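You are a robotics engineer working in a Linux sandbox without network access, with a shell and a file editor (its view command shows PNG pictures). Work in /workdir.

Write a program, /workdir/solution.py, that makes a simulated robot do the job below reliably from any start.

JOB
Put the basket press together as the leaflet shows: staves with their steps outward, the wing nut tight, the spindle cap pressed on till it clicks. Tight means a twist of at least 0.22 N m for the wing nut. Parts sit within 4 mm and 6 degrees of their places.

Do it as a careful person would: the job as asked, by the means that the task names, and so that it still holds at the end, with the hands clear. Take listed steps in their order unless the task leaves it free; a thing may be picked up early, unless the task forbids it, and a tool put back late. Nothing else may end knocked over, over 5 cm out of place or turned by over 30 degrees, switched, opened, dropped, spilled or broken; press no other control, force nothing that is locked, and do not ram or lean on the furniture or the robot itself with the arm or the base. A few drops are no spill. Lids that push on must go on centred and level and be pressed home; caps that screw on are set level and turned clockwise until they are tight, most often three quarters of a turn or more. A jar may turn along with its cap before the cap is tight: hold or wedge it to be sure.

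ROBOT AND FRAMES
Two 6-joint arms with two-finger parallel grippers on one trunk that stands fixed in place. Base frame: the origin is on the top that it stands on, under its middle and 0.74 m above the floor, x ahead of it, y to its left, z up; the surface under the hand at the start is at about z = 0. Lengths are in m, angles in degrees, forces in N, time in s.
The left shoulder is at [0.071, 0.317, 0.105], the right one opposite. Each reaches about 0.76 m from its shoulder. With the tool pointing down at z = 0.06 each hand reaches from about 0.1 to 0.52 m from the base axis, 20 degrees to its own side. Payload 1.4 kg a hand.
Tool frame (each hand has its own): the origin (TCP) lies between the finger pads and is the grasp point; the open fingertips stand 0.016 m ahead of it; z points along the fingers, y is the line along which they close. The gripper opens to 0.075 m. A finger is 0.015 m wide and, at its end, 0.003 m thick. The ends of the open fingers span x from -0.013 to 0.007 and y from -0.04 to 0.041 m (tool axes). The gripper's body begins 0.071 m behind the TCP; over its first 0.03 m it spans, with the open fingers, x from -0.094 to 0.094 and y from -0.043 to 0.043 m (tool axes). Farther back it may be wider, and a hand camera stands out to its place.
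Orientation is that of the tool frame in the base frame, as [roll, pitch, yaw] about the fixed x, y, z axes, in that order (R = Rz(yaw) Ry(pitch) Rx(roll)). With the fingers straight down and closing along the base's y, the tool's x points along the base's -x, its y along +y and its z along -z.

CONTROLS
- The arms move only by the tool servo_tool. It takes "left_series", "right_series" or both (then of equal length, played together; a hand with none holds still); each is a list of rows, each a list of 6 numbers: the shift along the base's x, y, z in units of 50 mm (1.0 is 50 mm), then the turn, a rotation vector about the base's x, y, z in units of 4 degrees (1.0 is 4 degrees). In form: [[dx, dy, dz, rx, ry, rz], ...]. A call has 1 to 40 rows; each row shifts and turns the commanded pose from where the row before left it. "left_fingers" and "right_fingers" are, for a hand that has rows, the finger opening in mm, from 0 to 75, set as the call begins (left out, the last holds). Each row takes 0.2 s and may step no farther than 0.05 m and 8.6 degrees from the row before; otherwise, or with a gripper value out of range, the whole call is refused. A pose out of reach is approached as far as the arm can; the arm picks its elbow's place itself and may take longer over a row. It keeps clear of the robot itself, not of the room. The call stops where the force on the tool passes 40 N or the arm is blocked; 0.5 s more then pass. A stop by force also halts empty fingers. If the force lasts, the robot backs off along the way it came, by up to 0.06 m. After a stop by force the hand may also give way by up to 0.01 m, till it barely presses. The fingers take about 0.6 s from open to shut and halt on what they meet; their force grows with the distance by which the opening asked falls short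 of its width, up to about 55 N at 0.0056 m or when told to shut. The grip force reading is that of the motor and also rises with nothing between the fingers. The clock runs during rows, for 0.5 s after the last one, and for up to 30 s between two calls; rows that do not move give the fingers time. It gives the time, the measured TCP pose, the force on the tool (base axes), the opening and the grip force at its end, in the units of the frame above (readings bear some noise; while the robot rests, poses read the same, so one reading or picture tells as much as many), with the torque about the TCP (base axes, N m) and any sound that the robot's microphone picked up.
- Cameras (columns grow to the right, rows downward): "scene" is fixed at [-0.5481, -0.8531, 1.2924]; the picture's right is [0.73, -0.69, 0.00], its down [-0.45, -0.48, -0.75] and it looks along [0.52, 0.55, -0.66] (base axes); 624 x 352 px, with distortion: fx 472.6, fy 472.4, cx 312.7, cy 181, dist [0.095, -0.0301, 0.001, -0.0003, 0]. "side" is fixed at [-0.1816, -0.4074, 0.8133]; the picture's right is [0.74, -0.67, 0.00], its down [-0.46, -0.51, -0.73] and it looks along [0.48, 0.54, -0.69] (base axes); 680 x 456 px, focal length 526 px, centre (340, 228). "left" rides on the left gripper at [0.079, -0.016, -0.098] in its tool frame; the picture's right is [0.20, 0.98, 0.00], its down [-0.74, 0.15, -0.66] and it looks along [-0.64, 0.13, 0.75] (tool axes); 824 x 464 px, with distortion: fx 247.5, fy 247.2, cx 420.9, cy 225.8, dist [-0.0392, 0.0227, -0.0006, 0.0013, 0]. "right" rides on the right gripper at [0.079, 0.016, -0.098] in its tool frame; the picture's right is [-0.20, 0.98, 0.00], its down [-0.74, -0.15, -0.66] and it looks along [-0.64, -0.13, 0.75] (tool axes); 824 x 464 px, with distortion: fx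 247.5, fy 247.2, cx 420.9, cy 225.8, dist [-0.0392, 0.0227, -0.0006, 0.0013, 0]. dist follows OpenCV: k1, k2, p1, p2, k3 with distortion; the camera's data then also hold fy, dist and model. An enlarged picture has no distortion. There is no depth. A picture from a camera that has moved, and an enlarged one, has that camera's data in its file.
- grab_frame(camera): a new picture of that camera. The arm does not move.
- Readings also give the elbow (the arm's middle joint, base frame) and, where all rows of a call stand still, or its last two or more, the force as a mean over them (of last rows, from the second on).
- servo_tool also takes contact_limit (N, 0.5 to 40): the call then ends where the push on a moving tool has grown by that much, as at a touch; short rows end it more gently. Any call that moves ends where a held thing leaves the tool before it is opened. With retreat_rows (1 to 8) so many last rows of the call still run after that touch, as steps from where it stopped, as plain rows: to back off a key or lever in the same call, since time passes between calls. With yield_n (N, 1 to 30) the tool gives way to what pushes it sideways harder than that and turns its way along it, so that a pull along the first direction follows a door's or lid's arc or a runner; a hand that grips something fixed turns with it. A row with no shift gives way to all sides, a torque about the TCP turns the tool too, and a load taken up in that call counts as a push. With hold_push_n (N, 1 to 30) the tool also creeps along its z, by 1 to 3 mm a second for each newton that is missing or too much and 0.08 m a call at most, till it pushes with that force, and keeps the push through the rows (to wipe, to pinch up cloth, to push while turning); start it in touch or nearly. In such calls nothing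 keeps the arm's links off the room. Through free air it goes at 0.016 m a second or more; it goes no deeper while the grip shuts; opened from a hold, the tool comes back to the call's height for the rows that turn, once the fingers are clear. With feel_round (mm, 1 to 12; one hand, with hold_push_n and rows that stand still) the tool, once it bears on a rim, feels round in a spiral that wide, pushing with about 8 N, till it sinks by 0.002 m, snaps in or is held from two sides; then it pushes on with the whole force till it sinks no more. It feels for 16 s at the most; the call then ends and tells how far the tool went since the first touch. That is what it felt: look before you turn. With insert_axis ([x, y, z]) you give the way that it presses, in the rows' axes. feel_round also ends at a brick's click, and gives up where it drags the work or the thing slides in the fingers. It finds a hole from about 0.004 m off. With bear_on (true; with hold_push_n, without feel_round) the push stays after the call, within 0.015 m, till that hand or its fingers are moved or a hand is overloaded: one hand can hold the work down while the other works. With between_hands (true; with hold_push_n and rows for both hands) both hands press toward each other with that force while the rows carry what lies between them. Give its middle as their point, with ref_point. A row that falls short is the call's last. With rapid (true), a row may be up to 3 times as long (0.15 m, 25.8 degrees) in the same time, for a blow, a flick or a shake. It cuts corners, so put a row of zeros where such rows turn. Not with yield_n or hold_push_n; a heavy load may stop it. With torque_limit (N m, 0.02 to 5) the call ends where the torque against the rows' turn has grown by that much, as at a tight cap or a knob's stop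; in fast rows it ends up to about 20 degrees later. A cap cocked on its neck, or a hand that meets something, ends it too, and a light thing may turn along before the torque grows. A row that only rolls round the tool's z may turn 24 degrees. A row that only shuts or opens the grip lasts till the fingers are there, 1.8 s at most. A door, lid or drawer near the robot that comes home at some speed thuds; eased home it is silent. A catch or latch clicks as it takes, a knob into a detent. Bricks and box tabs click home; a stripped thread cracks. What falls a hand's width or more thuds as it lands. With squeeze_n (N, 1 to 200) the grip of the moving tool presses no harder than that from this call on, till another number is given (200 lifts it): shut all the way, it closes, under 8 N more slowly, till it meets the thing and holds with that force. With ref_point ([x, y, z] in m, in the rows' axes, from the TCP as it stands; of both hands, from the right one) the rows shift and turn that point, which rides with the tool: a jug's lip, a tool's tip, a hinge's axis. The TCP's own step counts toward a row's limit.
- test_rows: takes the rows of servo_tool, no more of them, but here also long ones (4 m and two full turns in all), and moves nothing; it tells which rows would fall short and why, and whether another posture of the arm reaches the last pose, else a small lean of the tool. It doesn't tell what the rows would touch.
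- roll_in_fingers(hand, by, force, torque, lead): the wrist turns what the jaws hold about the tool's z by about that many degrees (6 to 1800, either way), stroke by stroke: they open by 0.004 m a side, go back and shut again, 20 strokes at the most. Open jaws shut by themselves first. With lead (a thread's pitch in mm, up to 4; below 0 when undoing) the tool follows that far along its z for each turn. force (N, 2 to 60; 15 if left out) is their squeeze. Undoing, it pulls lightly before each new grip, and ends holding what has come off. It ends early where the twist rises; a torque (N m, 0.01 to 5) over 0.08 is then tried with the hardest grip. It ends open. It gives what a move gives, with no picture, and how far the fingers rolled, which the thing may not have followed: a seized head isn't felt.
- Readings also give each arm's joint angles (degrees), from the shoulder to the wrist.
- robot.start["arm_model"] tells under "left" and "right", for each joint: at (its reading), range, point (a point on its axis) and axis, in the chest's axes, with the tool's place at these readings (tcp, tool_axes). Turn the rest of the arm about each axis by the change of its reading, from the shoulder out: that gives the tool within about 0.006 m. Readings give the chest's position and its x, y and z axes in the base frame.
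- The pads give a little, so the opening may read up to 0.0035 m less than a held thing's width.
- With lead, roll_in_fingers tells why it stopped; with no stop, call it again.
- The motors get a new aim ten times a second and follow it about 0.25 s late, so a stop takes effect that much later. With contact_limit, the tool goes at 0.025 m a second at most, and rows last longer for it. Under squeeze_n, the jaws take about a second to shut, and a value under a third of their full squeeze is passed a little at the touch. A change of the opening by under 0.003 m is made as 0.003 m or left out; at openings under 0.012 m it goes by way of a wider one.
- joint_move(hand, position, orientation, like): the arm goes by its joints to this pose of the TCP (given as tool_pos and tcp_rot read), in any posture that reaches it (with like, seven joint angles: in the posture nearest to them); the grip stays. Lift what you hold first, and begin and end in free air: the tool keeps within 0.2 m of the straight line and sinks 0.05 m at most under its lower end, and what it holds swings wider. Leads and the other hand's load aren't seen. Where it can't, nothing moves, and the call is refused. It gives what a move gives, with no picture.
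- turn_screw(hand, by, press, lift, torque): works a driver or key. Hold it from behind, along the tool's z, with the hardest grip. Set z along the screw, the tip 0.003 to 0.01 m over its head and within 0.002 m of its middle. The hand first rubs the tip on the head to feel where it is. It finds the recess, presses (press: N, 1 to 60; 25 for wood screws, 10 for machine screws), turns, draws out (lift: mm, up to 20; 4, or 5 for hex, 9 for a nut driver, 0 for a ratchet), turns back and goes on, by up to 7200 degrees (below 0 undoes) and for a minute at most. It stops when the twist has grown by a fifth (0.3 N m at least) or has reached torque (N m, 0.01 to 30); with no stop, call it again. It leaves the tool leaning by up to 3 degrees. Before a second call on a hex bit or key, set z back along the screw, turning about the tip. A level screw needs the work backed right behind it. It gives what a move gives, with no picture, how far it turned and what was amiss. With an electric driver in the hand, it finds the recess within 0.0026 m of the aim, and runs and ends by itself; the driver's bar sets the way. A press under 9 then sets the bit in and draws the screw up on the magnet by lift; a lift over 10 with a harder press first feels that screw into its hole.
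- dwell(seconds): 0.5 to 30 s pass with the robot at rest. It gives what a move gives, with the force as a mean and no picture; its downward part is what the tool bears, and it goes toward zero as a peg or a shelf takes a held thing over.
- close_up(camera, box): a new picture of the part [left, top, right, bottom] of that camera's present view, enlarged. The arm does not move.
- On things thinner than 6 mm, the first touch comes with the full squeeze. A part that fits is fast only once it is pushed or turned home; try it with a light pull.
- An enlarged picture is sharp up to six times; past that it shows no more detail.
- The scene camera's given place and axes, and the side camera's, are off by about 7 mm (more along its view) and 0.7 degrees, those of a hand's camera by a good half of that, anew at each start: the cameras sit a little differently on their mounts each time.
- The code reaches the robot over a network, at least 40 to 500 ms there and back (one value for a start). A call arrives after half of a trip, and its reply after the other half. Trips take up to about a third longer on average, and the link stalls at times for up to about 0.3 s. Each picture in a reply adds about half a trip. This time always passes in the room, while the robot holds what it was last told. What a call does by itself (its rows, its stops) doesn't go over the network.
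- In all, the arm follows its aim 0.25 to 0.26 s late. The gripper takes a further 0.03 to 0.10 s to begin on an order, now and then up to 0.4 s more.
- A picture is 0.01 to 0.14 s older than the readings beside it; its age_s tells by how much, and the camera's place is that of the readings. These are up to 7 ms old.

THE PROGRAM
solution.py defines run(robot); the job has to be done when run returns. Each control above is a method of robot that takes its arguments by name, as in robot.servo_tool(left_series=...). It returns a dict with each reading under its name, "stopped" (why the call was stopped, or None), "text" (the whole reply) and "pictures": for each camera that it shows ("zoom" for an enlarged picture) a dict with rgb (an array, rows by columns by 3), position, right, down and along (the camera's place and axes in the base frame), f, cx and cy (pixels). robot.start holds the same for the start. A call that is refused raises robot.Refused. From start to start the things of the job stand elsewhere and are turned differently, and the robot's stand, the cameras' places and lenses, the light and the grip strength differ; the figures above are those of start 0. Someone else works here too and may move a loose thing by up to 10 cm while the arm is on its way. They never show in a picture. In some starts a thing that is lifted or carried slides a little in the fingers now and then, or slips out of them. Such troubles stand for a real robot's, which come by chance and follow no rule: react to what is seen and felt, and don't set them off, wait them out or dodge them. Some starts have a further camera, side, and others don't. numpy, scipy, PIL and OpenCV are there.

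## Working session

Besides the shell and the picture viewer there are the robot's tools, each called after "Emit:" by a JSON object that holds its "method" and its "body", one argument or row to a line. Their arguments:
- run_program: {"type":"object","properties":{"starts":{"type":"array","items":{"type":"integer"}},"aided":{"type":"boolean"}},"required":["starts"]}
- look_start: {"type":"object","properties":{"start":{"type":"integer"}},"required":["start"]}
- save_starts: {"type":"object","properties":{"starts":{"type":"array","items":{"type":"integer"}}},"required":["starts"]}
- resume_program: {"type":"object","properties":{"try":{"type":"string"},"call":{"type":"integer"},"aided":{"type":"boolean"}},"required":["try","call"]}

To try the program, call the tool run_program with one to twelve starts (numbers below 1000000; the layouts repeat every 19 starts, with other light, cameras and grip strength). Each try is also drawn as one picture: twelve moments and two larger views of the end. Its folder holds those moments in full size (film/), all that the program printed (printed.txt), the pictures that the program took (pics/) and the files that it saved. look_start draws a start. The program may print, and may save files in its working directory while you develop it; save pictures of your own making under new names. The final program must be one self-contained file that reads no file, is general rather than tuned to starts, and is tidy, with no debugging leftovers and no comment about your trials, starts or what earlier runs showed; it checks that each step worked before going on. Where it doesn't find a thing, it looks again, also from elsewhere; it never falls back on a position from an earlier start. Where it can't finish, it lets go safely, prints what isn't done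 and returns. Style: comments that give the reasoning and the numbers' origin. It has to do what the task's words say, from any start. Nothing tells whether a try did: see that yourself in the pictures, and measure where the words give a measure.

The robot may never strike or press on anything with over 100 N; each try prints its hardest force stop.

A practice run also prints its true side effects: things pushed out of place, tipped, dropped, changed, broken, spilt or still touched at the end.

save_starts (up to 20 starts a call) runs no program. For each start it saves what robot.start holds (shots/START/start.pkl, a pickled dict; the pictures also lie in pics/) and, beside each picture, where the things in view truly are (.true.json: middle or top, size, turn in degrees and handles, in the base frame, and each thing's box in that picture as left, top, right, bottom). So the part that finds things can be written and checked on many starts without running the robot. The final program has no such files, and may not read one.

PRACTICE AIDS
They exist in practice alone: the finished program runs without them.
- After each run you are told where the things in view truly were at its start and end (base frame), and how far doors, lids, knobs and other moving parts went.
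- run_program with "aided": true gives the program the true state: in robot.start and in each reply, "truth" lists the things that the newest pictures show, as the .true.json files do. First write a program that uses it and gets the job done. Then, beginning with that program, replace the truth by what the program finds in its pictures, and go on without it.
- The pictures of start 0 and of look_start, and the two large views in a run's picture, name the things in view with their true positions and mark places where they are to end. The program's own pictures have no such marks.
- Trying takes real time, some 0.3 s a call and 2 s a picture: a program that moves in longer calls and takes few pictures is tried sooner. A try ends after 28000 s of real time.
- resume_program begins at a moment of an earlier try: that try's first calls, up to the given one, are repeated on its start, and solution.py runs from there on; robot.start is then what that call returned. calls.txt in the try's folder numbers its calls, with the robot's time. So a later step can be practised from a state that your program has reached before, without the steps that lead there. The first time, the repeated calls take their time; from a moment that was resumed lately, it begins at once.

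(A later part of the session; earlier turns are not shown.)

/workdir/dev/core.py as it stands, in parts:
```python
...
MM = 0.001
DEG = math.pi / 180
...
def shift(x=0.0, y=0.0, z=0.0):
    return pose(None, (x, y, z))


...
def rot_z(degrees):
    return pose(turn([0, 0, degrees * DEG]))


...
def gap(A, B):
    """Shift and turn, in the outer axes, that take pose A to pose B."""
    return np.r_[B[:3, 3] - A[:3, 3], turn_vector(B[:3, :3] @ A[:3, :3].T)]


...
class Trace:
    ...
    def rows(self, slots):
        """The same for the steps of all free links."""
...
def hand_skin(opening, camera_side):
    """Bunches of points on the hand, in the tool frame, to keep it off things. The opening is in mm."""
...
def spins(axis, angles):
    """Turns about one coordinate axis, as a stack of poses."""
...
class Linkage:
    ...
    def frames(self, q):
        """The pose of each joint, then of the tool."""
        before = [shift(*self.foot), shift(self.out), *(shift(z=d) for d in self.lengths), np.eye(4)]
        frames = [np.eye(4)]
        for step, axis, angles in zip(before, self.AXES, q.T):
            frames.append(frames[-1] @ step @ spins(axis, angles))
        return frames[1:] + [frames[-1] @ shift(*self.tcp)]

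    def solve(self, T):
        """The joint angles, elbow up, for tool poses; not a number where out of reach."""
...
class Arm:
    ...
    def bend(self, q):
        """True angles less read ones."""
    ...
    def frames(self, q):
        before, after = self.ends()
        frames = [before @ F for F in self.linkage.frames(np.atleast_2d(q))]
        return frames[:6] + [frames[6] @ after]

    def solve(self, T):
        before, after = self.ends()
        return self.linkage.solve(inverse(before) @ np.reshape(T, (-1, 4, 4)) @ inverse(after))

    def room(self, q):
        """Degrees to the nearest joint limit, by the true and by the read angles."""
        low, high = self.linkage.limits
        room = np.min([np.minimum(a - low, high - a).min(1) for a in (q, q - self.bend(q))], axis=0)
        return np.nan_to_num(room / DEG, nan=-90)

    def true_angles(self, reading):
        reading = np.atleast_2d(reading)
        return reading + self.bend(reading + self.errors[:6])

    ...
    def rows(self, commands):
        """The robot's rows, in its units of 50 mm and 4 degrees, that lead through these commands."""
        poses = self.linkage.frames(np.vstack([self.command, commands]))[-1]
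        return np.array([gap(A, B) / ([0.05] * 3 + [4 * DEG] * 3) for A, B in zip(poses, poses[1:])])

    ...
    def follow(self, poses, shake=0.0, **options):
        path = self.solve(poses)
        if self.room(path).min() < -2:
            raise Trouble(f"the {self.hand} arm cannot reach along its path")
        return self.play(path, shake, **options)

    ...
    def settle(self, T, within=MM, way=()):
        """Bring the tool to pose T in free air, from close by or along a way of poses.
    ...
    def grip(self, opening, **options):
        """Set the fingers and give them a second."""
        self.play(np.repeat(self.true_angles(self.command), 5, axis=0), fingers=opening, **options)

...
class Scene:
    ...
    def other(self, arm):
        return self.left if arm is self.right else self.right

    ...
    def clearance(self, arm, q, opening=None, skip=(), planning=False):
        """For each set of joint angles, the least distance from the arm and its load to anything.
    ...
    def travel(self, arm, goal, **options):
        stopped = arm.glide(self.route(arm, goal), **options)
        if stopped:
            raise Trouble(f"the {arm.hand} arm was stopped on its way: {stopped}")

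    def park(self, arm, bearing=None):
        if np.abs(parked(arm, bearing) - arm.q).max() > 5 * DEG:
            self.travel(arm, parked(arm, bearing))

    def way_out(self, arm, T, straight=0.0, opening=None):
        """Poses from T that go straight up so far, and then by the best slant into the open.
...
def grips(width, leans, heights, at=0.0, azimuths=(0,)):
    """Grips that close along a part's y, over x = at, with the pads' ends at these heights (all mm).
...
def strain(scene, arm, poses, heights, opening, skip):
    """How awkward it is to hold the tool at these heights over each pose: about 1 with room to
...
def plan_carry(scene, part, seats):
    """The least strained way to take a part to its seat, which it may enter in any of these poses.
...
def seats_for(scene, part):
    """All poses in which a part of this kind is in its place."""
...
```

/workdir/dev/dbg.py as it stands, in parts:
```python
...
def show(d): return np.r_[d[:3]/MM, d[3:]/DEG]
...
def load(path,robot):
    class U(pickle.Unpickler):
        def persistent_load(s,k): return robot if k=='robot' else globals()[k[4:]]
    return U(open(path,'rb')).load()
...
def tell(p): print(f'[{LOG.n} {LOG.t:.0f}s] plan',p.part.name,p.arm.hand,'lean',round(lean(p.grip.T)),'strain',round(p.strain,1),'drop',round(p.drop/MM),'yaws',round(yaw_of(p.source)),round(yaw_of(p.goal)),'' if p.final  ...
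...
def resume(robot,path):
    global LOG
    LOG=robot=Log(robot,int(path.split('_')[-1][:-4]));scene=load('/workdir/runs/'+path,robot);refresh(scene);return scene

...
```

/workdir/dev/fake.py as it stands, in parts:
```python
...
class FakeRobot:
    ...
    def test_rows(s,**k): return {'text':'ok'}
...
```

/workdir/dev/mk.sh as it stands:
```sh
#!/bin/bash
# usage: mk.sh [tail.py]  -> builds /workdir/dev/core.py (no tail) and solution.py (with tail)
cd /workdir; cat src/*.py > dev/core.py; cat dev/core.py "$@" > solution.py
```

View /workdir/pics/m.png

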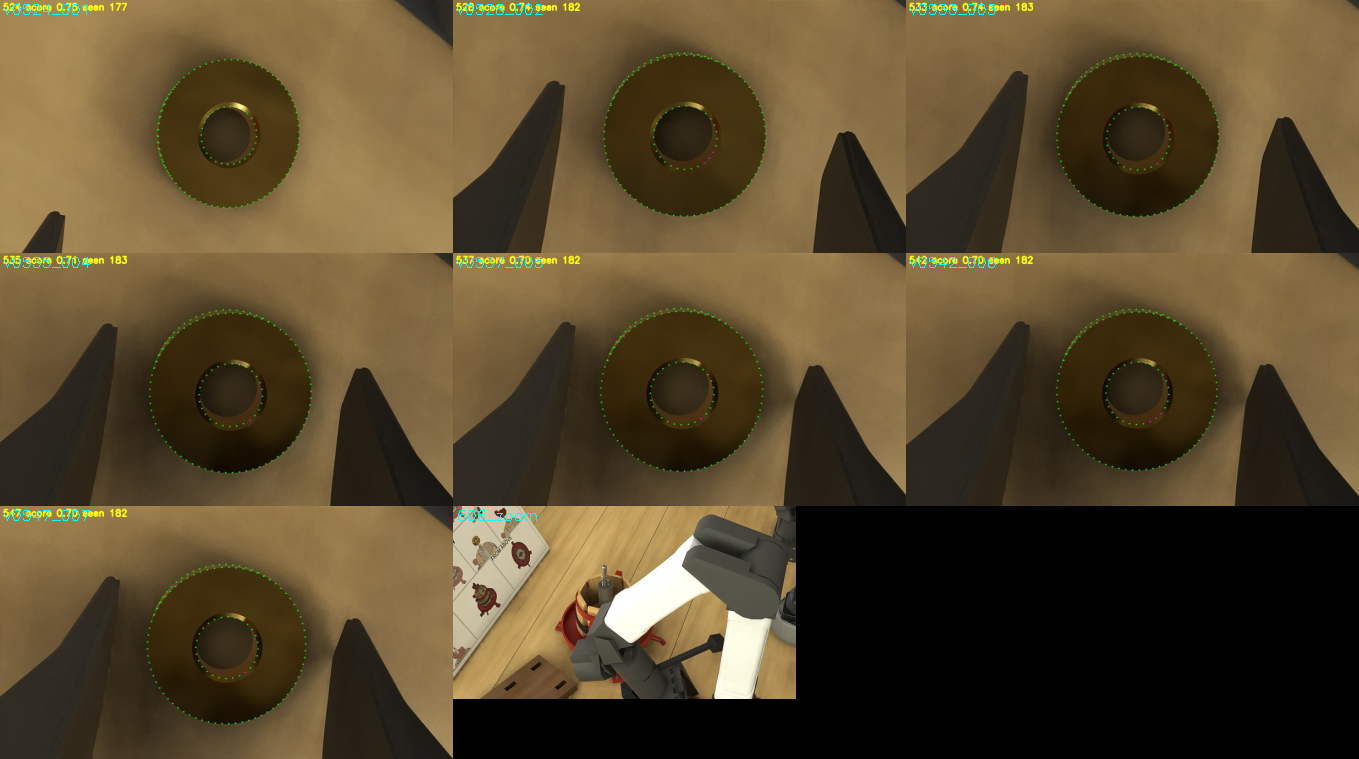

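```bash
cd /workdir; cat > dev/x1.py <<'EOF'
@guarded
def run(robot):
    scene=resume(robot,'032_start5/state_widehoop_439.pkl');robot=scene.robot
    p=[p for p in scene.parts if p.name=='wide hoop'][0]
    plan=plan_carry(scene,p,seats_for(scene,p));tell(plan);arm=plan.arm
    scene.park(scene.other(arm));arm.grip(.026)
    way=scene.way_out(arm,plan.source@plan.grip.T,.008)
    scene.travel(arm,arm.solve(way[-1])[0])
    def t(q,n):
        path=np.linspace(arm.true_angles(arm.command)[0],q,n+1)[1:]
        r=robot.test_rows(**{arm.hand+'_series':arm.rows(path-arm.bend(path)).tolist()});print(n,r['text'][:400])
    for n in (1,3,6,12): t(arm.solve(way[0])[0],n)
    for dx in (0,-10,-20,-30,-40): t(arm.solve(shift(dx*MM)@way[0])[0],3)
    for dy in (-10,-20,-30,-40): t(arm.solve(shift(0,dy*MM)@way[0])[0],3)
    for h in (32,28,24,20,16,12,8):
        G=shift(z=h*MM)@way[0];s=arm.follow([G]*4);print(h,s,show(gap(G,arm.T)),arm.reading/DEG,arm.reply['right_joint angles'])
        t(arm.solve(way[0])[0],3)
    arm.follow([way[-1]]*3)
    # fingertip touches
    for arm,spot in((scene.right,(.30,-.12)),(scene.left,(.40,.36))):
      if arm is scene.left: spot=(.30,.25)
      scene.park(scene.other(arm));arm.grip(.03)
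      d=np.array(spot)-arm.linkage.foot[:2];az=math.atan2(d[1],d[0])/DEG
      for ln in(-45,-25,-10,0,10,25,45):
        opts=[shift(*spot)@rot_z(az+a)@grips(20,(ln,),(0,))[0].T for a in range(0,360,15)]
        c=strain(scene,arm,np.array(opts),(0.004,.012),.03,[]).max(1);G=opts[c.argmin()]
        if c.min()>5: print(ln,'no',c.min());continue
        try:
            w=scene.way_out(arm,shift(z=.008)@G,.01);scene.travel(arm,arm.solve(w[-1])[0]);arm.settle(w[0],.7*MM,w[::-1])
            out=[]
            for h in np.arange(7,-6,-1.):
                arm.follow([shift(z=h*MM)@G]*6,np.r_[1.3,1.3,1.1,.8,.5,0]);e=show(gap(G,arm.T));out.append((e[2],arm.force[2]))
                if e[2]-h>3.5: break
            print(arm.hand,ln,'az',15*c.argmin(),' '.join('%.1f/%.0f'%o for o in out));arm.follow(w)
        except Trouble: pass
EOF
dev/mk.sh dev/dbg.py dev/x1.py; python3 -c "
import json
for t in json.load(open('shots/10/pics/000_scene.true.json')) if 0 else []: pass
import glob
f=glob.glob('shots/10/**/*scene*.true.json',recursive=True)[0];d=json.load(open(f))
for t in (d if isinstance(d,list) else d['things']): print(t['name'],t.get('size'))" | sort -u
```

```text
beech stave [0.031, 0.016, 0.095]
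drain plate [0.073, 0.073, 0.022]
narrow hoop [0.154, 0.11, 0.014]
press plate [0.077, 0.077, 0.088]
spindle cap [0.018, 0.018, 0.021]
tea light [0.038, 0.038, 0.015]
thrust collar [0.033, 0.033, 0.01]
wide hoop [0.163, 0.119, 0.014]
wing nut [0.058, 0.024, 0.025]
```

Emit:
{"method": "resume_program", "body": {
  "try": "032_start5",
  "call": 439,
  "aided": true
}}

```text
start 5: the program ran to its end; ended at 1294 s after 181 calls; force stops 0; side effects: none; picture: runs/035_start5/film.png
truly, at the start (base frame, m): drain plate middle [0.244, -0.221, 0.011], turned -77.0 degrees; beech stave middle [0.326, 0.456, 0.053], turned 101.0 degrees; beech stave middle [0.338, 0.395, 0.053], turned 101.0 degrees; beech stave middle [0.349, 0.334, 0.053], turned 101.0 degrees; beech stave middle [0.361, 0.273, 0.053], turned 101.0 degrees; beech stave middle [0.402, 0.47, 0.053], turned -79.0 degrees; beech stave middle [0.413, 0.409, 0.053], turned -79.0 degrees; beech stave middle [0.424, 0.348, 0.053], turned -79.0 degrees; beech stave middle [0.436, 0.288, 0.053], turned -79.0 degrees; wide hoop middle [0.162, 0.012, 0.007], turned -104.0 degrees; narrow hoop middle [0.381, -0.057, 0.007], turned -117.0 degrees; press plate middle [0.416, -0.264, 0.044], turned -106.0 degrees; thrust collar middle [0.259, 0.332, 0.005], turned -99.0 degrees; wing nut middle [0.198, 0.398, 0.013], turned -81.0 degrees; spindle cap middle [0.323, 0.539, 0.011], turned -78.0 degrees; tea light middle [0.41, -0.59, 0.028], turned 114.0 degrees
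truly, at the end (base frame, m): drain plate middle [0.35, 0.151, 0.047], turned 76.0 degrees; beech stave middle [0.402, 0.15, 0.084], turned -90.0 degrees; beech stave middle [0.313, 0.187, 0.083], turned 45.0 degrees; beech stave middle [0.314, 0.113, 0.084], turned 135.0 degrees; beech stave middle [0.298, 0.15, 0.084], turned 90.0 degrees; beech stave middle [0.387, 0.114, 0.084], turned -136.0 degrees; beech stave middle [0.35, 0.098, 0.084], turned 180.0 degrees; beech stave middle [0.387, 0.186, 0.084], turned -44.0 degrees; beech stave middle [0.35, 0.202, 0.084], turned 0.0 degrees; wide hoop middle [0.162, 0.012, 0.007], turned -104.0 degrees; narrow hoop middle [0.381, -0.057, 0.007], turned -117.0 degrees; press plate middle [0.416, -0.264, 0.044], turned -106.0 degrees; thrust collar middle [0.259, 0.332, 0.005], turned -99.0 degrees; wing nut middle [0.198, 0.398, 0.013], turned -81.0 degrees; spindle cap middle [0.323, 0.539, 0.011], turned -78.0 degrees; stave holder middle [0.381, 0.372, 0.01], turned -79.0 degrees
                                                                                                                                                                                                                                                                                                                                                                                                                                                                                                                                                                                                                                                                                                                                                                                                                                                                                                                                                                                                                                                                                                                                                                                                                                                                                                                                                                                                     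                                                                                                                                                                                                                                                                                                                                                                                                                                                                                                                                                                                                                                                                                                                                                                                                                                                                                                                                                                                                                                                                                                                                                                                1294s cpu 4 []
```

```bash
cd /workdir; cut -c1-420 runs/035_start5/printed.txt | head -70
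```

```text
[439 0s] plan wide hoop right lean 40 strain 1.3 drop 0 yaws 76 89  cpu 1
1 right hand would fall short: row 1 (row 1: the arm would meet the robot's body; short by 0.026 m and 0.0 degrees; no clear posture reaches the last pose from here; it does with the tool turned by [-15.0, 4.0, 1.0] degrees about the base axes)
3 right hand would fall short: row 1, 2, 3 (row 1: the arm would meet the robot's body; short by 0.003 m and 0.0 degrees; no clear posture reaches the last pose from here; it does with the tool turned by [-15.0, 4.0, 1.0] degrees about the base axes)
6 right hand would fall short: row 3, 4, 5, 6 (row 3: the arm would meet the robot's body; short by 0.006 m and 0.0 degrees; no clear posture reaches the last pose from here; it does with the tool turned by [-15.0, 4.0, 1.0] degrees about the base axes)
12 right hand would fall short: row 5 (row 5: the arm would meet the robot's body; short by 0.003 m and 0.0 degrees; no clear posture reaches the last pose from here; it does with the tool turned by [-15.0, 4.0, 1.0] degrees about the base axes)
3 right hand would fall short: row 1, 2, 3 (row 1: the arm would meet the robot's body; short by 0.003 m and 0.0 degrees; no clear posture reaches the last pose from here; it does with the tool turned by [-15.0, 4.0, 1.0] degrees about the base axes)
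3 right hand would fall short: row 1, 2, 3 (row 1: the arm would meet the robot's body; short by 0.003 m and 0.0 degrees; no clear posture reaches the last pose from here; it does with the tool turned by [-15.0, 4.0, 1.0] degrees about the base axes)
3 right hand would fall short: row 1, 2, 3 (row 1: the arm would meet the robot's body; short by 0.003 m and 0.0 degrees; no clear posture reaches the last pose from here; it does with the tool turned by [-15.0, 4.0, 1.0] degrees about the base axes)
3 right hand would fall short: row 1, 2, 3 (row 1: the arm would meet the robot's body; short by 0.004 m and 0.0 degrees; no clear posture reaches the last pose from here; it does with the tool turned by [-3.0, -11.0, -10.0] degrees about the base axes)
3 right hand would fall short: row 1, 2, 3 (row 1: the arm would meet the robot's body; short by 0.005 m and 0.0 degrees; no clear posture reaches the last pose from here; it does with the tool turned by [-3.0, -11.0, -10.0] degrees about the base axes)
3 right hand would fall short: row 1, 2, 3 (row 1: the arm would meet the robot's body; short by 0.003 m and 0.0 degrees; no clear posture reaches the last pose from here; it does with the tool turned by [-15.0, 4.0, 1.0] degrees about the base axes)
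3 right hand would fall short: row 1, 2, 3 (row 1: the arm would meet the robot's body; short by 0.003 m and 0.0 degrees; no clear posture reaches the last pose from here; it does with the tool turned by [-15.0, 4.0, 1.0] degrees about the base axes)
3 right hand would fall short: row 1, 2, 3 (row 1: the arm would meet the robot's body; short by 0.004 m and 0.0 degrees; no clear posture reaches the last pose from here; it does with the tool turned by [-15.0, 4.0, 1.0] degrees about the base axes)
3 right hand would fall short: row 1, 2, 3 (row 1: the arm would meet the robot's body; short by 0.005 m and 0.0 degrees; no clear posture reaches the last pose from here; it does with the tool turned by [-15.0, 4.0, 1.0] degrees about the base axes)
32 None [-0.31  0.18  3.22  0.22 -0.03 -0.37] [ 67.99 -30.2  136.57  32.46  -6.58  -3.85] [67.9, -30.2, 0.0, 150.3, 18.7, 83.4, -3.9]
3 right hand would fall short: row 1, 2, 3 (row 1: the arm would meet the robot's body; short by 0.005 m and 0.0 degrees; no clear posture reaches the last pose from here; it does with the tool turned by [-15.0, 4.0, 1.0] degrees about the base axes)
28 None [-0.17  0.07  3.92  0.22 -0.03 -0.27] [ 67.9  -29.9  137.21  31.53  -6.7   -3.99] [68.0, -29.9, 0.0, 151.0, 17.8, 83.4, -3.9]
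3 right hand would fall short: row 1, 2, 3 (row 1: the arm would meet the robot's body; short by 0.008 m and 0.0 degrees; no clear posture reaches the last pose from here; it does with the tool turned by [-15.0, 4.0, 1.0] degrees about the base axes)
24 None [-0.34  0.46  5.92  0.22 -0.03 -0.37] [ 68.05 -29.63 137.57  30.88  -6.53  -3.8 ] [67.9, -29.6, 0.0, 151.3, 17.1, 83.4, -3.9]
3 right hand would fall short: row 1, 2, 3 (row 1: the arm would meet the robot's body; short by 0.008 m and 0.0 degrees; no clear posture reaches the last pose from here; it does with the tool turned by [-13.0, -5.0, -7.0] degrees about the base axes)
  [464] text: right hand out of reach, approached as far as the arm can: row 1 (row 1: the arm would meet the robot's body; short by 0.004 m and 0.0 degrees)
20 out of reach [-0.34  0.46  9.82  0.22 -0.03 -0.37] [ 68.05 -29.62 137.59  30.85  -6.53  -3.8 ] [67.9, -29.6, 0.0, 151.3, 17.1, 83.4, -3.9]
3 right hand would fall short: row 1, 2, 3 (row 1: the arm would meet the robot's body; short by 0.01 m and 0.0 degrees; no clear posture reaches the last pose from here; it does with the tool turned by [-15.0, 4.0, 1.0] degrees about the base axes)
  [466] text: right hand out of reach, approached as far as the arm can: row 1 (row 1: the arm would meet the robot's body; short by 0.014 m and 0.0 degrees)
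16 out of reach [-0.34  0.36 13.73  0.12 -0.   -0.37] [ 68.05 -29.54 137.53  30.94  -6.53  -3.81] [67.9, -29.6, 0.0, 151.3, 17.1, 83.4, -3.9]
3 right hand would fall short: row 1, 2, 3 (row 1: the arm would meet the robot's body; short by 0.01 m and 0.0 degrees; no clear posture reaches the last pose from here; it does with the tool turned by [-15.0, 4.0, 1.0] degrees about the base axes)
  [468] text: right hand out of reach, approached as far as the arm can: row 1 (row 1: the arm would meet the robot's body; short by 0.018 m and 0.0 degrees)
12 out of reach [-0.44  0.36 17.73  0.12 -0.   -0.37] [ 68.08 -29.56 137.53  30.94  -6.51  -3.79] [67.9, -29.6, 0.0, 151.3, 17.1, 83.4, -3.9]
3 right hand would fall short: row 1, 2, 3 (row 1: the arm would meet the robot's body; short by 0.01 m and 0.0 degrees; no clear posture reaches the last pose from here; it does with the tool turned by [-15.0, 4.0, 1.0] degrees about the base axes)
  [470] text: right hand out of reach, approached as far as the arm can: row 1 (row 1: the arm would meet the robot's body; short by 0.022 m and 0.0 degrees)
8 out of reach [-0.44  0.26 21.63  0.12 -0.   -0.37] [ 68.07 -29.57 137.57  30.93  -6.52  -3.8 ] [67.9, -29.6, 0.0, 151.4, 17.1, 83.4, -3.9]
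3 right hand would fall short: row 1, 2, 3 (row 1: the arm would meet the robot's body; short by 0.01 m and 0.0 degrees; no clear posture reaches the last pose from here; it does with the tool turned by [-15.0, 4.0, 1.0] degrees about the base axes)
-45 no 3000.1093865382295
right -25 az 105 7.5/-1 7.5/0 6.7/-1 5.2/-0 4.7/0 4.3/0 4.3/1 4.4/1
right -10 az 90 7.6/-0 7.3/1 5.3/-0 4.9/-0 4.6/-0 4.0/-0 3.8/0 3.8/1
right 0 az 90 7.9/1 6.8/0 5.7/0 4.5/1 3.8/0 3.8/1 3.7/2 3.7/2
right 10 az 15 6.8/0 6.5/0 6.5/-1 5.6/0 4.5/-0 3.8/0 3.7/1 3.7/1
right 25 az 45 7.5/-1 6.2/0 6.1/-0 6.0/1 4.8/1 3.6/0 3.4/0 3.4/1 3.5/2
right 45 az 60 7.9/0 7.0/-0 6.1/1 4.0/-0 3.3/-0 3.2/0 3.1/1 2.9/1 2.9/1
-45 no 3000.1149046714395
left -25 az 105 7.1/-0 6.8/-1 6.0/0 4.8/0 3.7/0 3.6/-0 3.3/2 3.4/3 3.4/4
left -10 az 75 6.9/-0 6.3/-0 6.0/2 6.0/1 6.0/2 5.9/2
0 no 3000.111076862922
10 no 3000.0915976368983
left 25 az 300 8.0/-0 7.1/-0 6.7/0 5.6/-0 4.1/-0 3.6/0 3.6/2 3.5/2
left 45 az 285 7.4/-1 6.1/-0 5.1/0 4.2/-0 3.5/0 2.5/-0 2.1/-0 1.8/1 1.8/2 1.6/2
                                                                                                                                                                                                                                                                                                                                                                                                                                    
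```

```bash
cd /workdir; cat > dev/x1.py <<'EOF'
@guarded
def run(robot):
    scene=resume(robot,'032_start5/state_widehoop_439.pkl');robot=scene.robot
    for a in scene.arms: scene.park(a)
    arm=scene.left;arm.grip(.045);rng=np.random.default_rng(1);out=[]
    scene.things=scene.things[:3]
    N=200000
    r=rng.uniform(.05,.3,N);b=rng.uniform(-2.0,1.6,N);z=np.where(rng.random(N)<.8,rng.uniform(.012,.04,N),rng.uniform(.04,.25,N))
    T=spins(2,rng.uniform(0,7,N))@spins(1,(180-rng.uniform(-60,60,N))*DEG);T[:,:3,3]=np.c_[arm.linkage.foot[0]+r*np.cos(b),arm.linkage.foot[1]+r*np.sin(b),z]
    q=arm.solve(T);q=q[(arm.room(q)>1)&(q[:,2]>112*DEG)][:4000];c=scene.clearance(arm,q);q,c=q[c>-.008][:900],c[c>-.008][:900]
    for k in range(len(q)):
        path=np.linspace(arm.true_angles(arm.command)[0],q[k],5)[1:]
        try: t=robot.test_rows(**{arm.hand+'_series':arm.rows(path-arm.bend(path)).tolist()})['text']
        except robot.Refused as e: t='refused '+str(e)
        out.append((q[k],(q[k]-arm.bend(q[k][None])[0]),c[k],t))
    pickle.dump(out,open('guard.pkl','wb'))
EOF
dev/mk.sh dev/dbg.py dev/x1.py
```

```text
(no output)
```

Emit:
{"method": "resume_program", "body": {
  "try": "032_start5",
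  "call": 439,
  "aided": true
}}

```text
start 5: the program ran to its end; ended at 1021 s after 903 calls; force stops 0; side effects: none; picture: runs/036_start5/film.png
truly, at the start (base frame, m): drain plate middle [0.244, -0.221, 0.011], turned -77.0 degrees; beech stave middle [0.326, 0.456, 0.053], turned 101.0 degrees; beech stave middle [0.338, 0.395, 0.053], turned 101.0 degrees; beech stave middle [0.349, 0.334, 0.053], turned 101.0 degrees; beech stave middle [0.361, 0.273, 0.053], turned 101.0 degrees; beech stave middle [0.402, 0.47, 0.053], turned -79.0 degrees; beech stave middle [0.413, 0.409, 0.053], turned -79.0 degrees; beech stave middle [0.424, 0.348, 0.053], turned -79.0 degrees; beech stave middle [0.436, 0.288, 0.053], turned -79.0 degrees; wide hoop middle [0.162, 0.012, 0.007], turned -104.0 degrees; narrow hoop middle [0.381, -0.057, 0.007], turned -117.0 degrees; press plate middle [0.416, -0.264, 0.044], turned -106.0 degrees; thrust collar middle [0.259, 0.332, 0.005], turned -99.0 degrees; wing nut middle [0.198, 0.398, 0.013], turned -81.0 degrees; spindle cap middle [0.323, 0.539, 0.011], turned -78.0 degrees; tea light middle [0.41, -0.59, 0.028], turned 114.0 degrees
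truly, at the end (base frame, m): drain plate middle [0.35, 0.151, 0.047], turned 76.0 degrees; beech stave middle [0.402, 0.15, 0.084], turned -90.0 degrees; beech stave middle [0.313, 0.187, 0.083], turned 45.0 degrees; beech stave middle [0.314, 0.113, 0.084], turned 135.0 degrees; beech stave middle [0.298, 0.15, 0.084], turned 90.0 degrees; beech stave middle [0.387, 0.114, 0.084], turned -136.0 degrees; beech stave middle [0.35, 0.098, 0.084], turned 180.0 degrees; beech stave middle [0.387, 0.186, 0.084], turned -44.0 degrees; beech stave middle [0.35, 0.202, 0.084], turned 0.0 degrees; wide hoop middle [0.162, 0.012, 0.007], turned -104.0 degrees; narrow hoop middle [0.381, -0.057, 0.007], turned -117.0 degrees; press plate middle [0.416, -0.264, 0.044], turned -106.0 degrees; thrust collar middle [0.259, 0.332, 0.005], turned -99.0 degrees; wing nut middle [0.198, 0.398, 0.013], turned -81.0 degrees; spindle cap middle [0.323, 0.539, 0.011], turned -78.0 degrees; stave holder middle [0.381, 0.372, 0.01], turned -79.0 degrees
                                                                                                                                                                                                                                                                                                                                                                                                                                                                                                                                                                                                                                                                                                                                                                                                                                                                                                                                                                                                                                                                                                                                                                                                                                                                                                                                                                                                     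                                                                                                                                                                                                                                                                                                                                                                                                                                                                                                                                                                                                                                                                                                                                                                                                                                                                                                                                                                                                                                                                                                                                                                                 961s cpu 4 []
```

```bash
cd /workdir; cat > dev/q2.py <<'EOF'
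from off import *
import re,collections
D=pickle.load(open('/workdir/runs/036_start5/guard.pkl','rb'))
print(collections.Counter(re.sub(r'[-\d.]+','N',re.sub(r'row [\d, ]+\(','',d[3]))[:150] for d in D).most_common(8))
R=np.array([d[1] for d in D])/DEG;bad=np.array(['short' in d[3] for d in D]);c=np.array([d[2] for d in D])
im=np.full((700,1400,3),255,np.uint8)
for r,b,k in zip(R,bad,c):
    col=(0,0,255) if b else (0,160,0)
    cv2.circle(im,(int((r[3]+100)*3.4),int(690-(r[2]-108)*15)),3,col,-1)
    cv2.circle(im,(int(800+k/MM*18+50),int(690-(r[2]-108)*15)),3,col,-1)
for e in range(110,155,5): cv2.putText(im,str(e),(0,int(690-(e-108)*15)),0,.4,(0,0,0))
for w in range(-80,101,20): cv2.putText(im,str(w),(int((w+100)*3.4),695),0,.4,(0,0,0))
for w in range(-5,31,5): cv2.putText(im,str(w),(850+18*w,695),0,.4,(0,0,0))
cv2.imwrite('/workdir/pics/m.png',im)
EOF
cd dev; python3 q2.py
```

```text
[('every row is in reach', 678), ("left hand would fall short: row N: the arm would meet the robot's body; short by N m and N degrees; no clear posture reaches the last pose from here; ", 116), ("left hand would fall short: row N: the arm would meet the robot's body; short by N m and N degrees; no clear posture reaches the last pose from here)", 91), ("left hand would fall short: row N: the arm would meet the robot's body; short by N m and N degrees; another posture of the arm reaches the last pose)", 14), ('left hand would fall short: row N: joint N at its end (N is at the shoulder); short by N m and N degrees; another posture of the arm reaches the last ', 1)]
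```

View /workdir/pics/m.png

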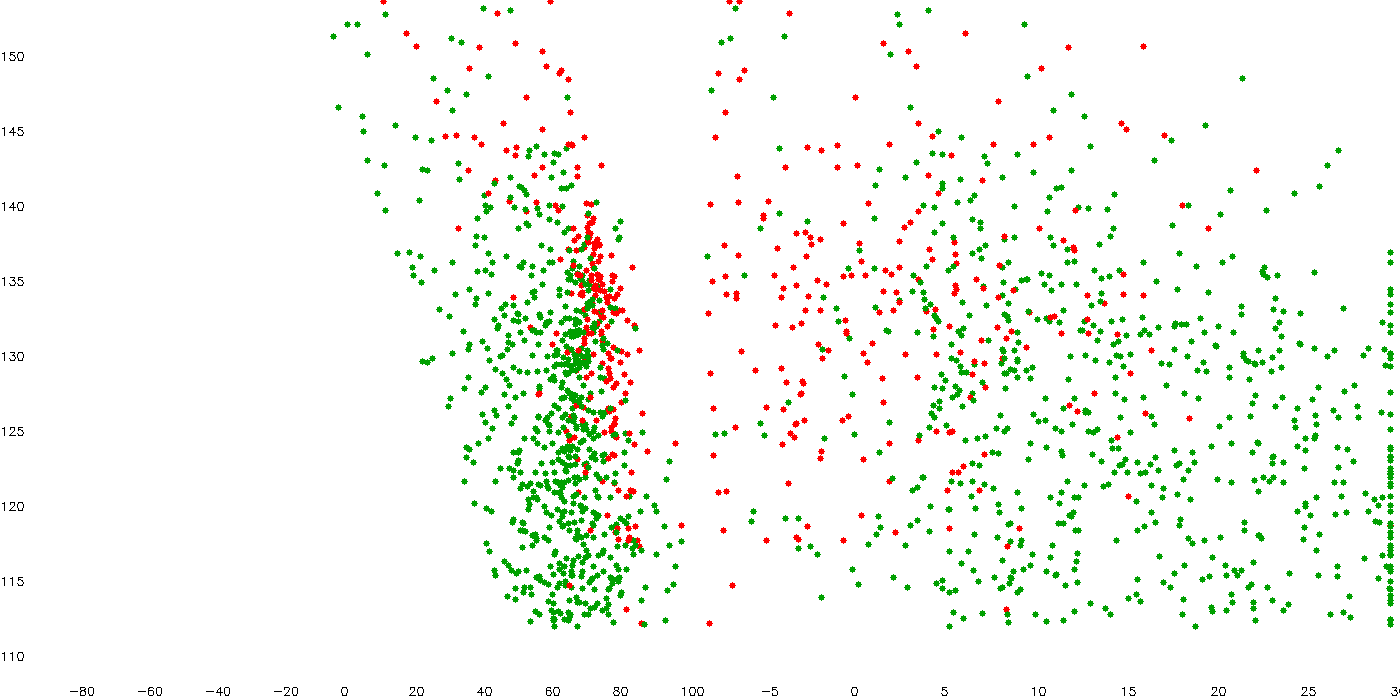

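```bash
cd /workdir; cat > dev/q2.py <<'EOF'
from off import *
D=[d for d in pickle.load(open('/workdir/runs/036_start5/guard.pkl','rb')) if 'another posture' not in d[3]]
sc=load('/workdir/runs/032_start5/state_widehoop_439.pkl');arm=sc.left
R=np.array([d[1] for d in D]);bad=np.array(['short' in d[3] for d in D])
F=arm.linkage.frames(R);tool=F[-1];foot=arm.linkage.foot
def best(x):
    o=np.argsort(x);e=np.cumsum(~bad[o])+bad.sum()-np.cumsum(bad[o]);return e.min(),x[o][e.argmin()]
pts=np.array([(x,y,z) for x in np.arange(-.1,.121,.01) for y in np.arange(-.05,.051,.01) for z in np.arange(-.16,.021,.01)])
W=np.einsum('nij,pj->npi',tool[:,:3,:3],pts)+tool[:,None,:3,3]
left=np.ones(len(R),bool);print(bad.sum(),len(R))
targets={'z%.2f'%z:np.tile(np.r_[foot[:2],z],(len(R),1)) for z in (0,.02,.04,.06,.08,.1,.13)}
targets.update({'up%.2f'%z:(F[1]@np.r_[0,0,z,1])[:,:3] for z in (0,.04,.08,.12)})
rem=bad.copy()
for it in range(7):
    res=[]
    for n,t in targets.items():
        d=np.linalg.norm(W-t[:,None],axis=2);thr=np.sort(d[~bad],axis=0)[2];gain=(d[rem]<thr).sum(0);k=gain.argmax();res.append((gain[k],n,pts[k],thr[k],d[:,k]<thr[k]))
    g,n,p,t,m=max(res,key=lambda r:r[0]);rem&=~m;print(g,n,p/MM,round(t/MM),rem.sum())
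skin=hand_skin(45,-1).reshape(-1,3);S=np.einsum('nij,pj->npi',tool[:,:3,:3],skin)+tool[:,None,:3,3]
rad=np.linalg.norm(S[...,:2]-foot[:2],axis=2)
for zt in(.06,.09,.12,.15,.2):
    d=np.hypot(rad,np.maximum(S[...,2]-zt,0)).min(1);print(zt,best(d),np.percentile(d[bad],[50,90,99,100])/MM,np.percentile(d[~bad],[0,1,10])/MM)
im=np.full((700,1400,3),255,np.uint8);d=np.hypot(rad,np.maximum(S[...,2]-.09,0));k=d.argmin(1)
for i in range(len(R)):
    col=(0,0,255) if bad[i] else (0,160,0)
    cv2.circle(im,(int(rad[i,k[i]]/MM*4),int(690-S[i,k[i],2]/MM*4)),3,col,-1)
    cv2.circle(im,(int(700+d[i,k[i]]/MM*4),int(350-skin[k[i],0]/MM*3+np.random.randn()*6)),3,col,-1)
for w in range(0,171,10): cv2.putText(im,str(w),(4*w,698),0,.35,(0,0,0));cv2.putText(im,str(w),(700+4*w,698),0,.35,(0,0,0));cv2.putText(im,str(w),(0,690-4*w),0,.35,(0,0,0))
cv2.imwrite('/workdir/pics/m.png',im)
EOF
cd dev; python3 q2.py
```

```text
207 885
45 up0.04 [  70.  -20. -140.] 78 162
38 z0.06 [-30.  20. -50.] 109 124
18 z0.10 [ -20.  -50. -100.] 80 106
12 z0.04 [ 20. -20. -20.] 88 94
12 z0.13 [  30.    0. -150.] 88 82
6 up0.08 [120.  50. -80.] 32 76
6 up0.12 [-100.  -50. -160.] 116 70
0.06 (np.int64(129), np.float64(0.07494615398533869)) [ 72.79  94.14 103.92 182.27] [47.14 63.05 80.24]
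0.09 (np.int64(131), np.float64(0.0739249360079251)) [ 70.17  92.69 103.92 182.07] [47.14 57.51 75.4 ]
0.12 (np.int64(138), np.float64(0.07109447344972288)) [ 67.98  92.69 103.92 182.07] [46.98 55.19 72.93]
0.15 (np.int64(142), np.float64(0.061091055840989186)) [ 66.9   92.69 103.92 182.07] [35.21 51.43 71.65]
0.2 (np.int64(142), np.float64(0.07109447344972288)) [ 66.9   92.69 103.92 182.07] [ 2.89 48.91 71.6 ]
```

View /workdir/pics/m.png

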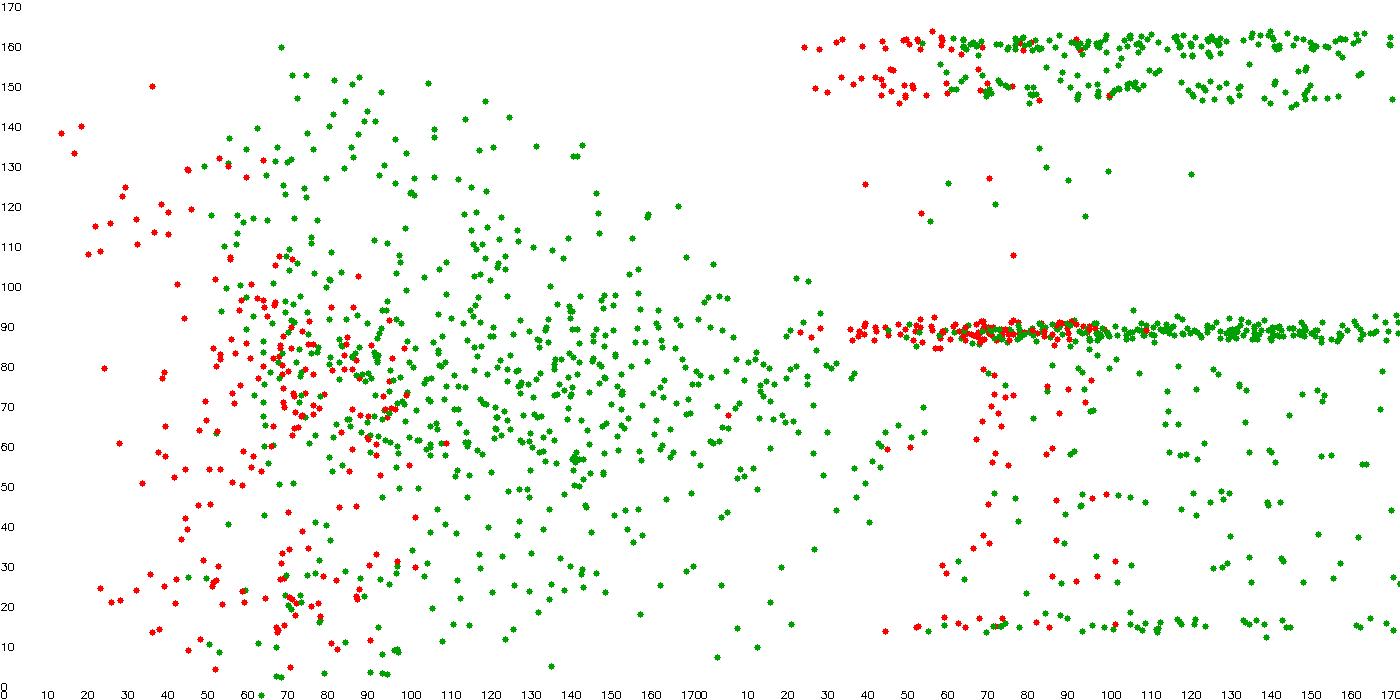

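```bash
cd /workdir; cat > dev/q2.py <<'EOF'
from off import *
from scipy.optimize import minimize
D=[d for d in pickle.load(open('/workdir/runs/036_start5/guard.pkl','rb')) if 'another posture' not in d[3]]
sc=load('/workdir/runs/032_start5/state_widehoop_439.pkl');arm=sc.left
R=np.array([d[1] for d in D]);bad=np.array(['short' in d[3] for d in D])
F=arm.linkage.frames(R);tool=F[-1];foot=arm.linkage.foot
def P(p): return (tool@np.r_[np.array(p)*MM,1])[:,:3]/MM
f=foot/MM
def model(p):
    hx,z0,z1,t,hx2,bx,by,h, cx,cy,cz,tc,tu,r2=p
    def box(W): return np.linalg.norm(np.c_[np.maximum(np.abs(W[:,0]-f[0])-bx,0),np.maximum(np.abs(W[:,1]-f[1])-by,0),np.maximum(W[:,2]-h,0)],axis=1)
    d1=np.min([box(P((hx+(hx2-hx)*s,0,z0+(z1-z0)*s))) for s in np.linspace(0,1,6)],axis=0)-t
    C=P((cx,cy,cz));d2=box(C)-tc
    U=np.einsum('nji,nj->ni',F[1][:,:3,:3],C-F[1][:,:3,3]/MM);d3=np.linalg.norm(np.c_[U[:,:2],np.minimum(U[:,2],0)],axis=1)-tu
    return np.minimum(d1,np.minimum(d2,d3)),d1,d2,d3
def loss(p): return np.logaddexp(0,np.where(bad,1,-1)*model(p)[0]/2).clip(0,6).sum()
for p0 in ([0,0,-100,60,0,30,30,100,80,-16,-110,30,70,0],[-30,-30,-120,80,-30,10,10,80,80,-16,-110,50,60,0],[0,-20,-100,50,-20,36,80,50,80,-16,-120,30,70,0]):
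    r=minimize(loss,p0,method='Powell',options=dict(maxiter=12));m=model(r.x);print(r.x.round(),round(r.fun),((m[0]<0)!=bad).sum(),np.argmin(m[1:],0)[bad].tolist().count(0),np.percentile(m[0][bad],[90,97,100]))
EOF
cd dev; python3 q2.py
```

```text
[ -22.  -48.  -62.   89.  -61.    4.   70.   37.   80.  -17. -116.   56.   64.    0.] 138 40 147 [ 1.05 22.64 80.13]
[ -28.  -45. -212.  107. -112.   -9.   57.   38.   78.  -17. -118.   71.   65.    0.] 154 48 147 [ 1.3  17.48 81.35]
[ -24.  -45.  -66.   79.  -64.   11.   77.   42.   82.  -17. -116.   45.   62.    0.] 139 42 149 [ 1.21 23.98 79.95]
```

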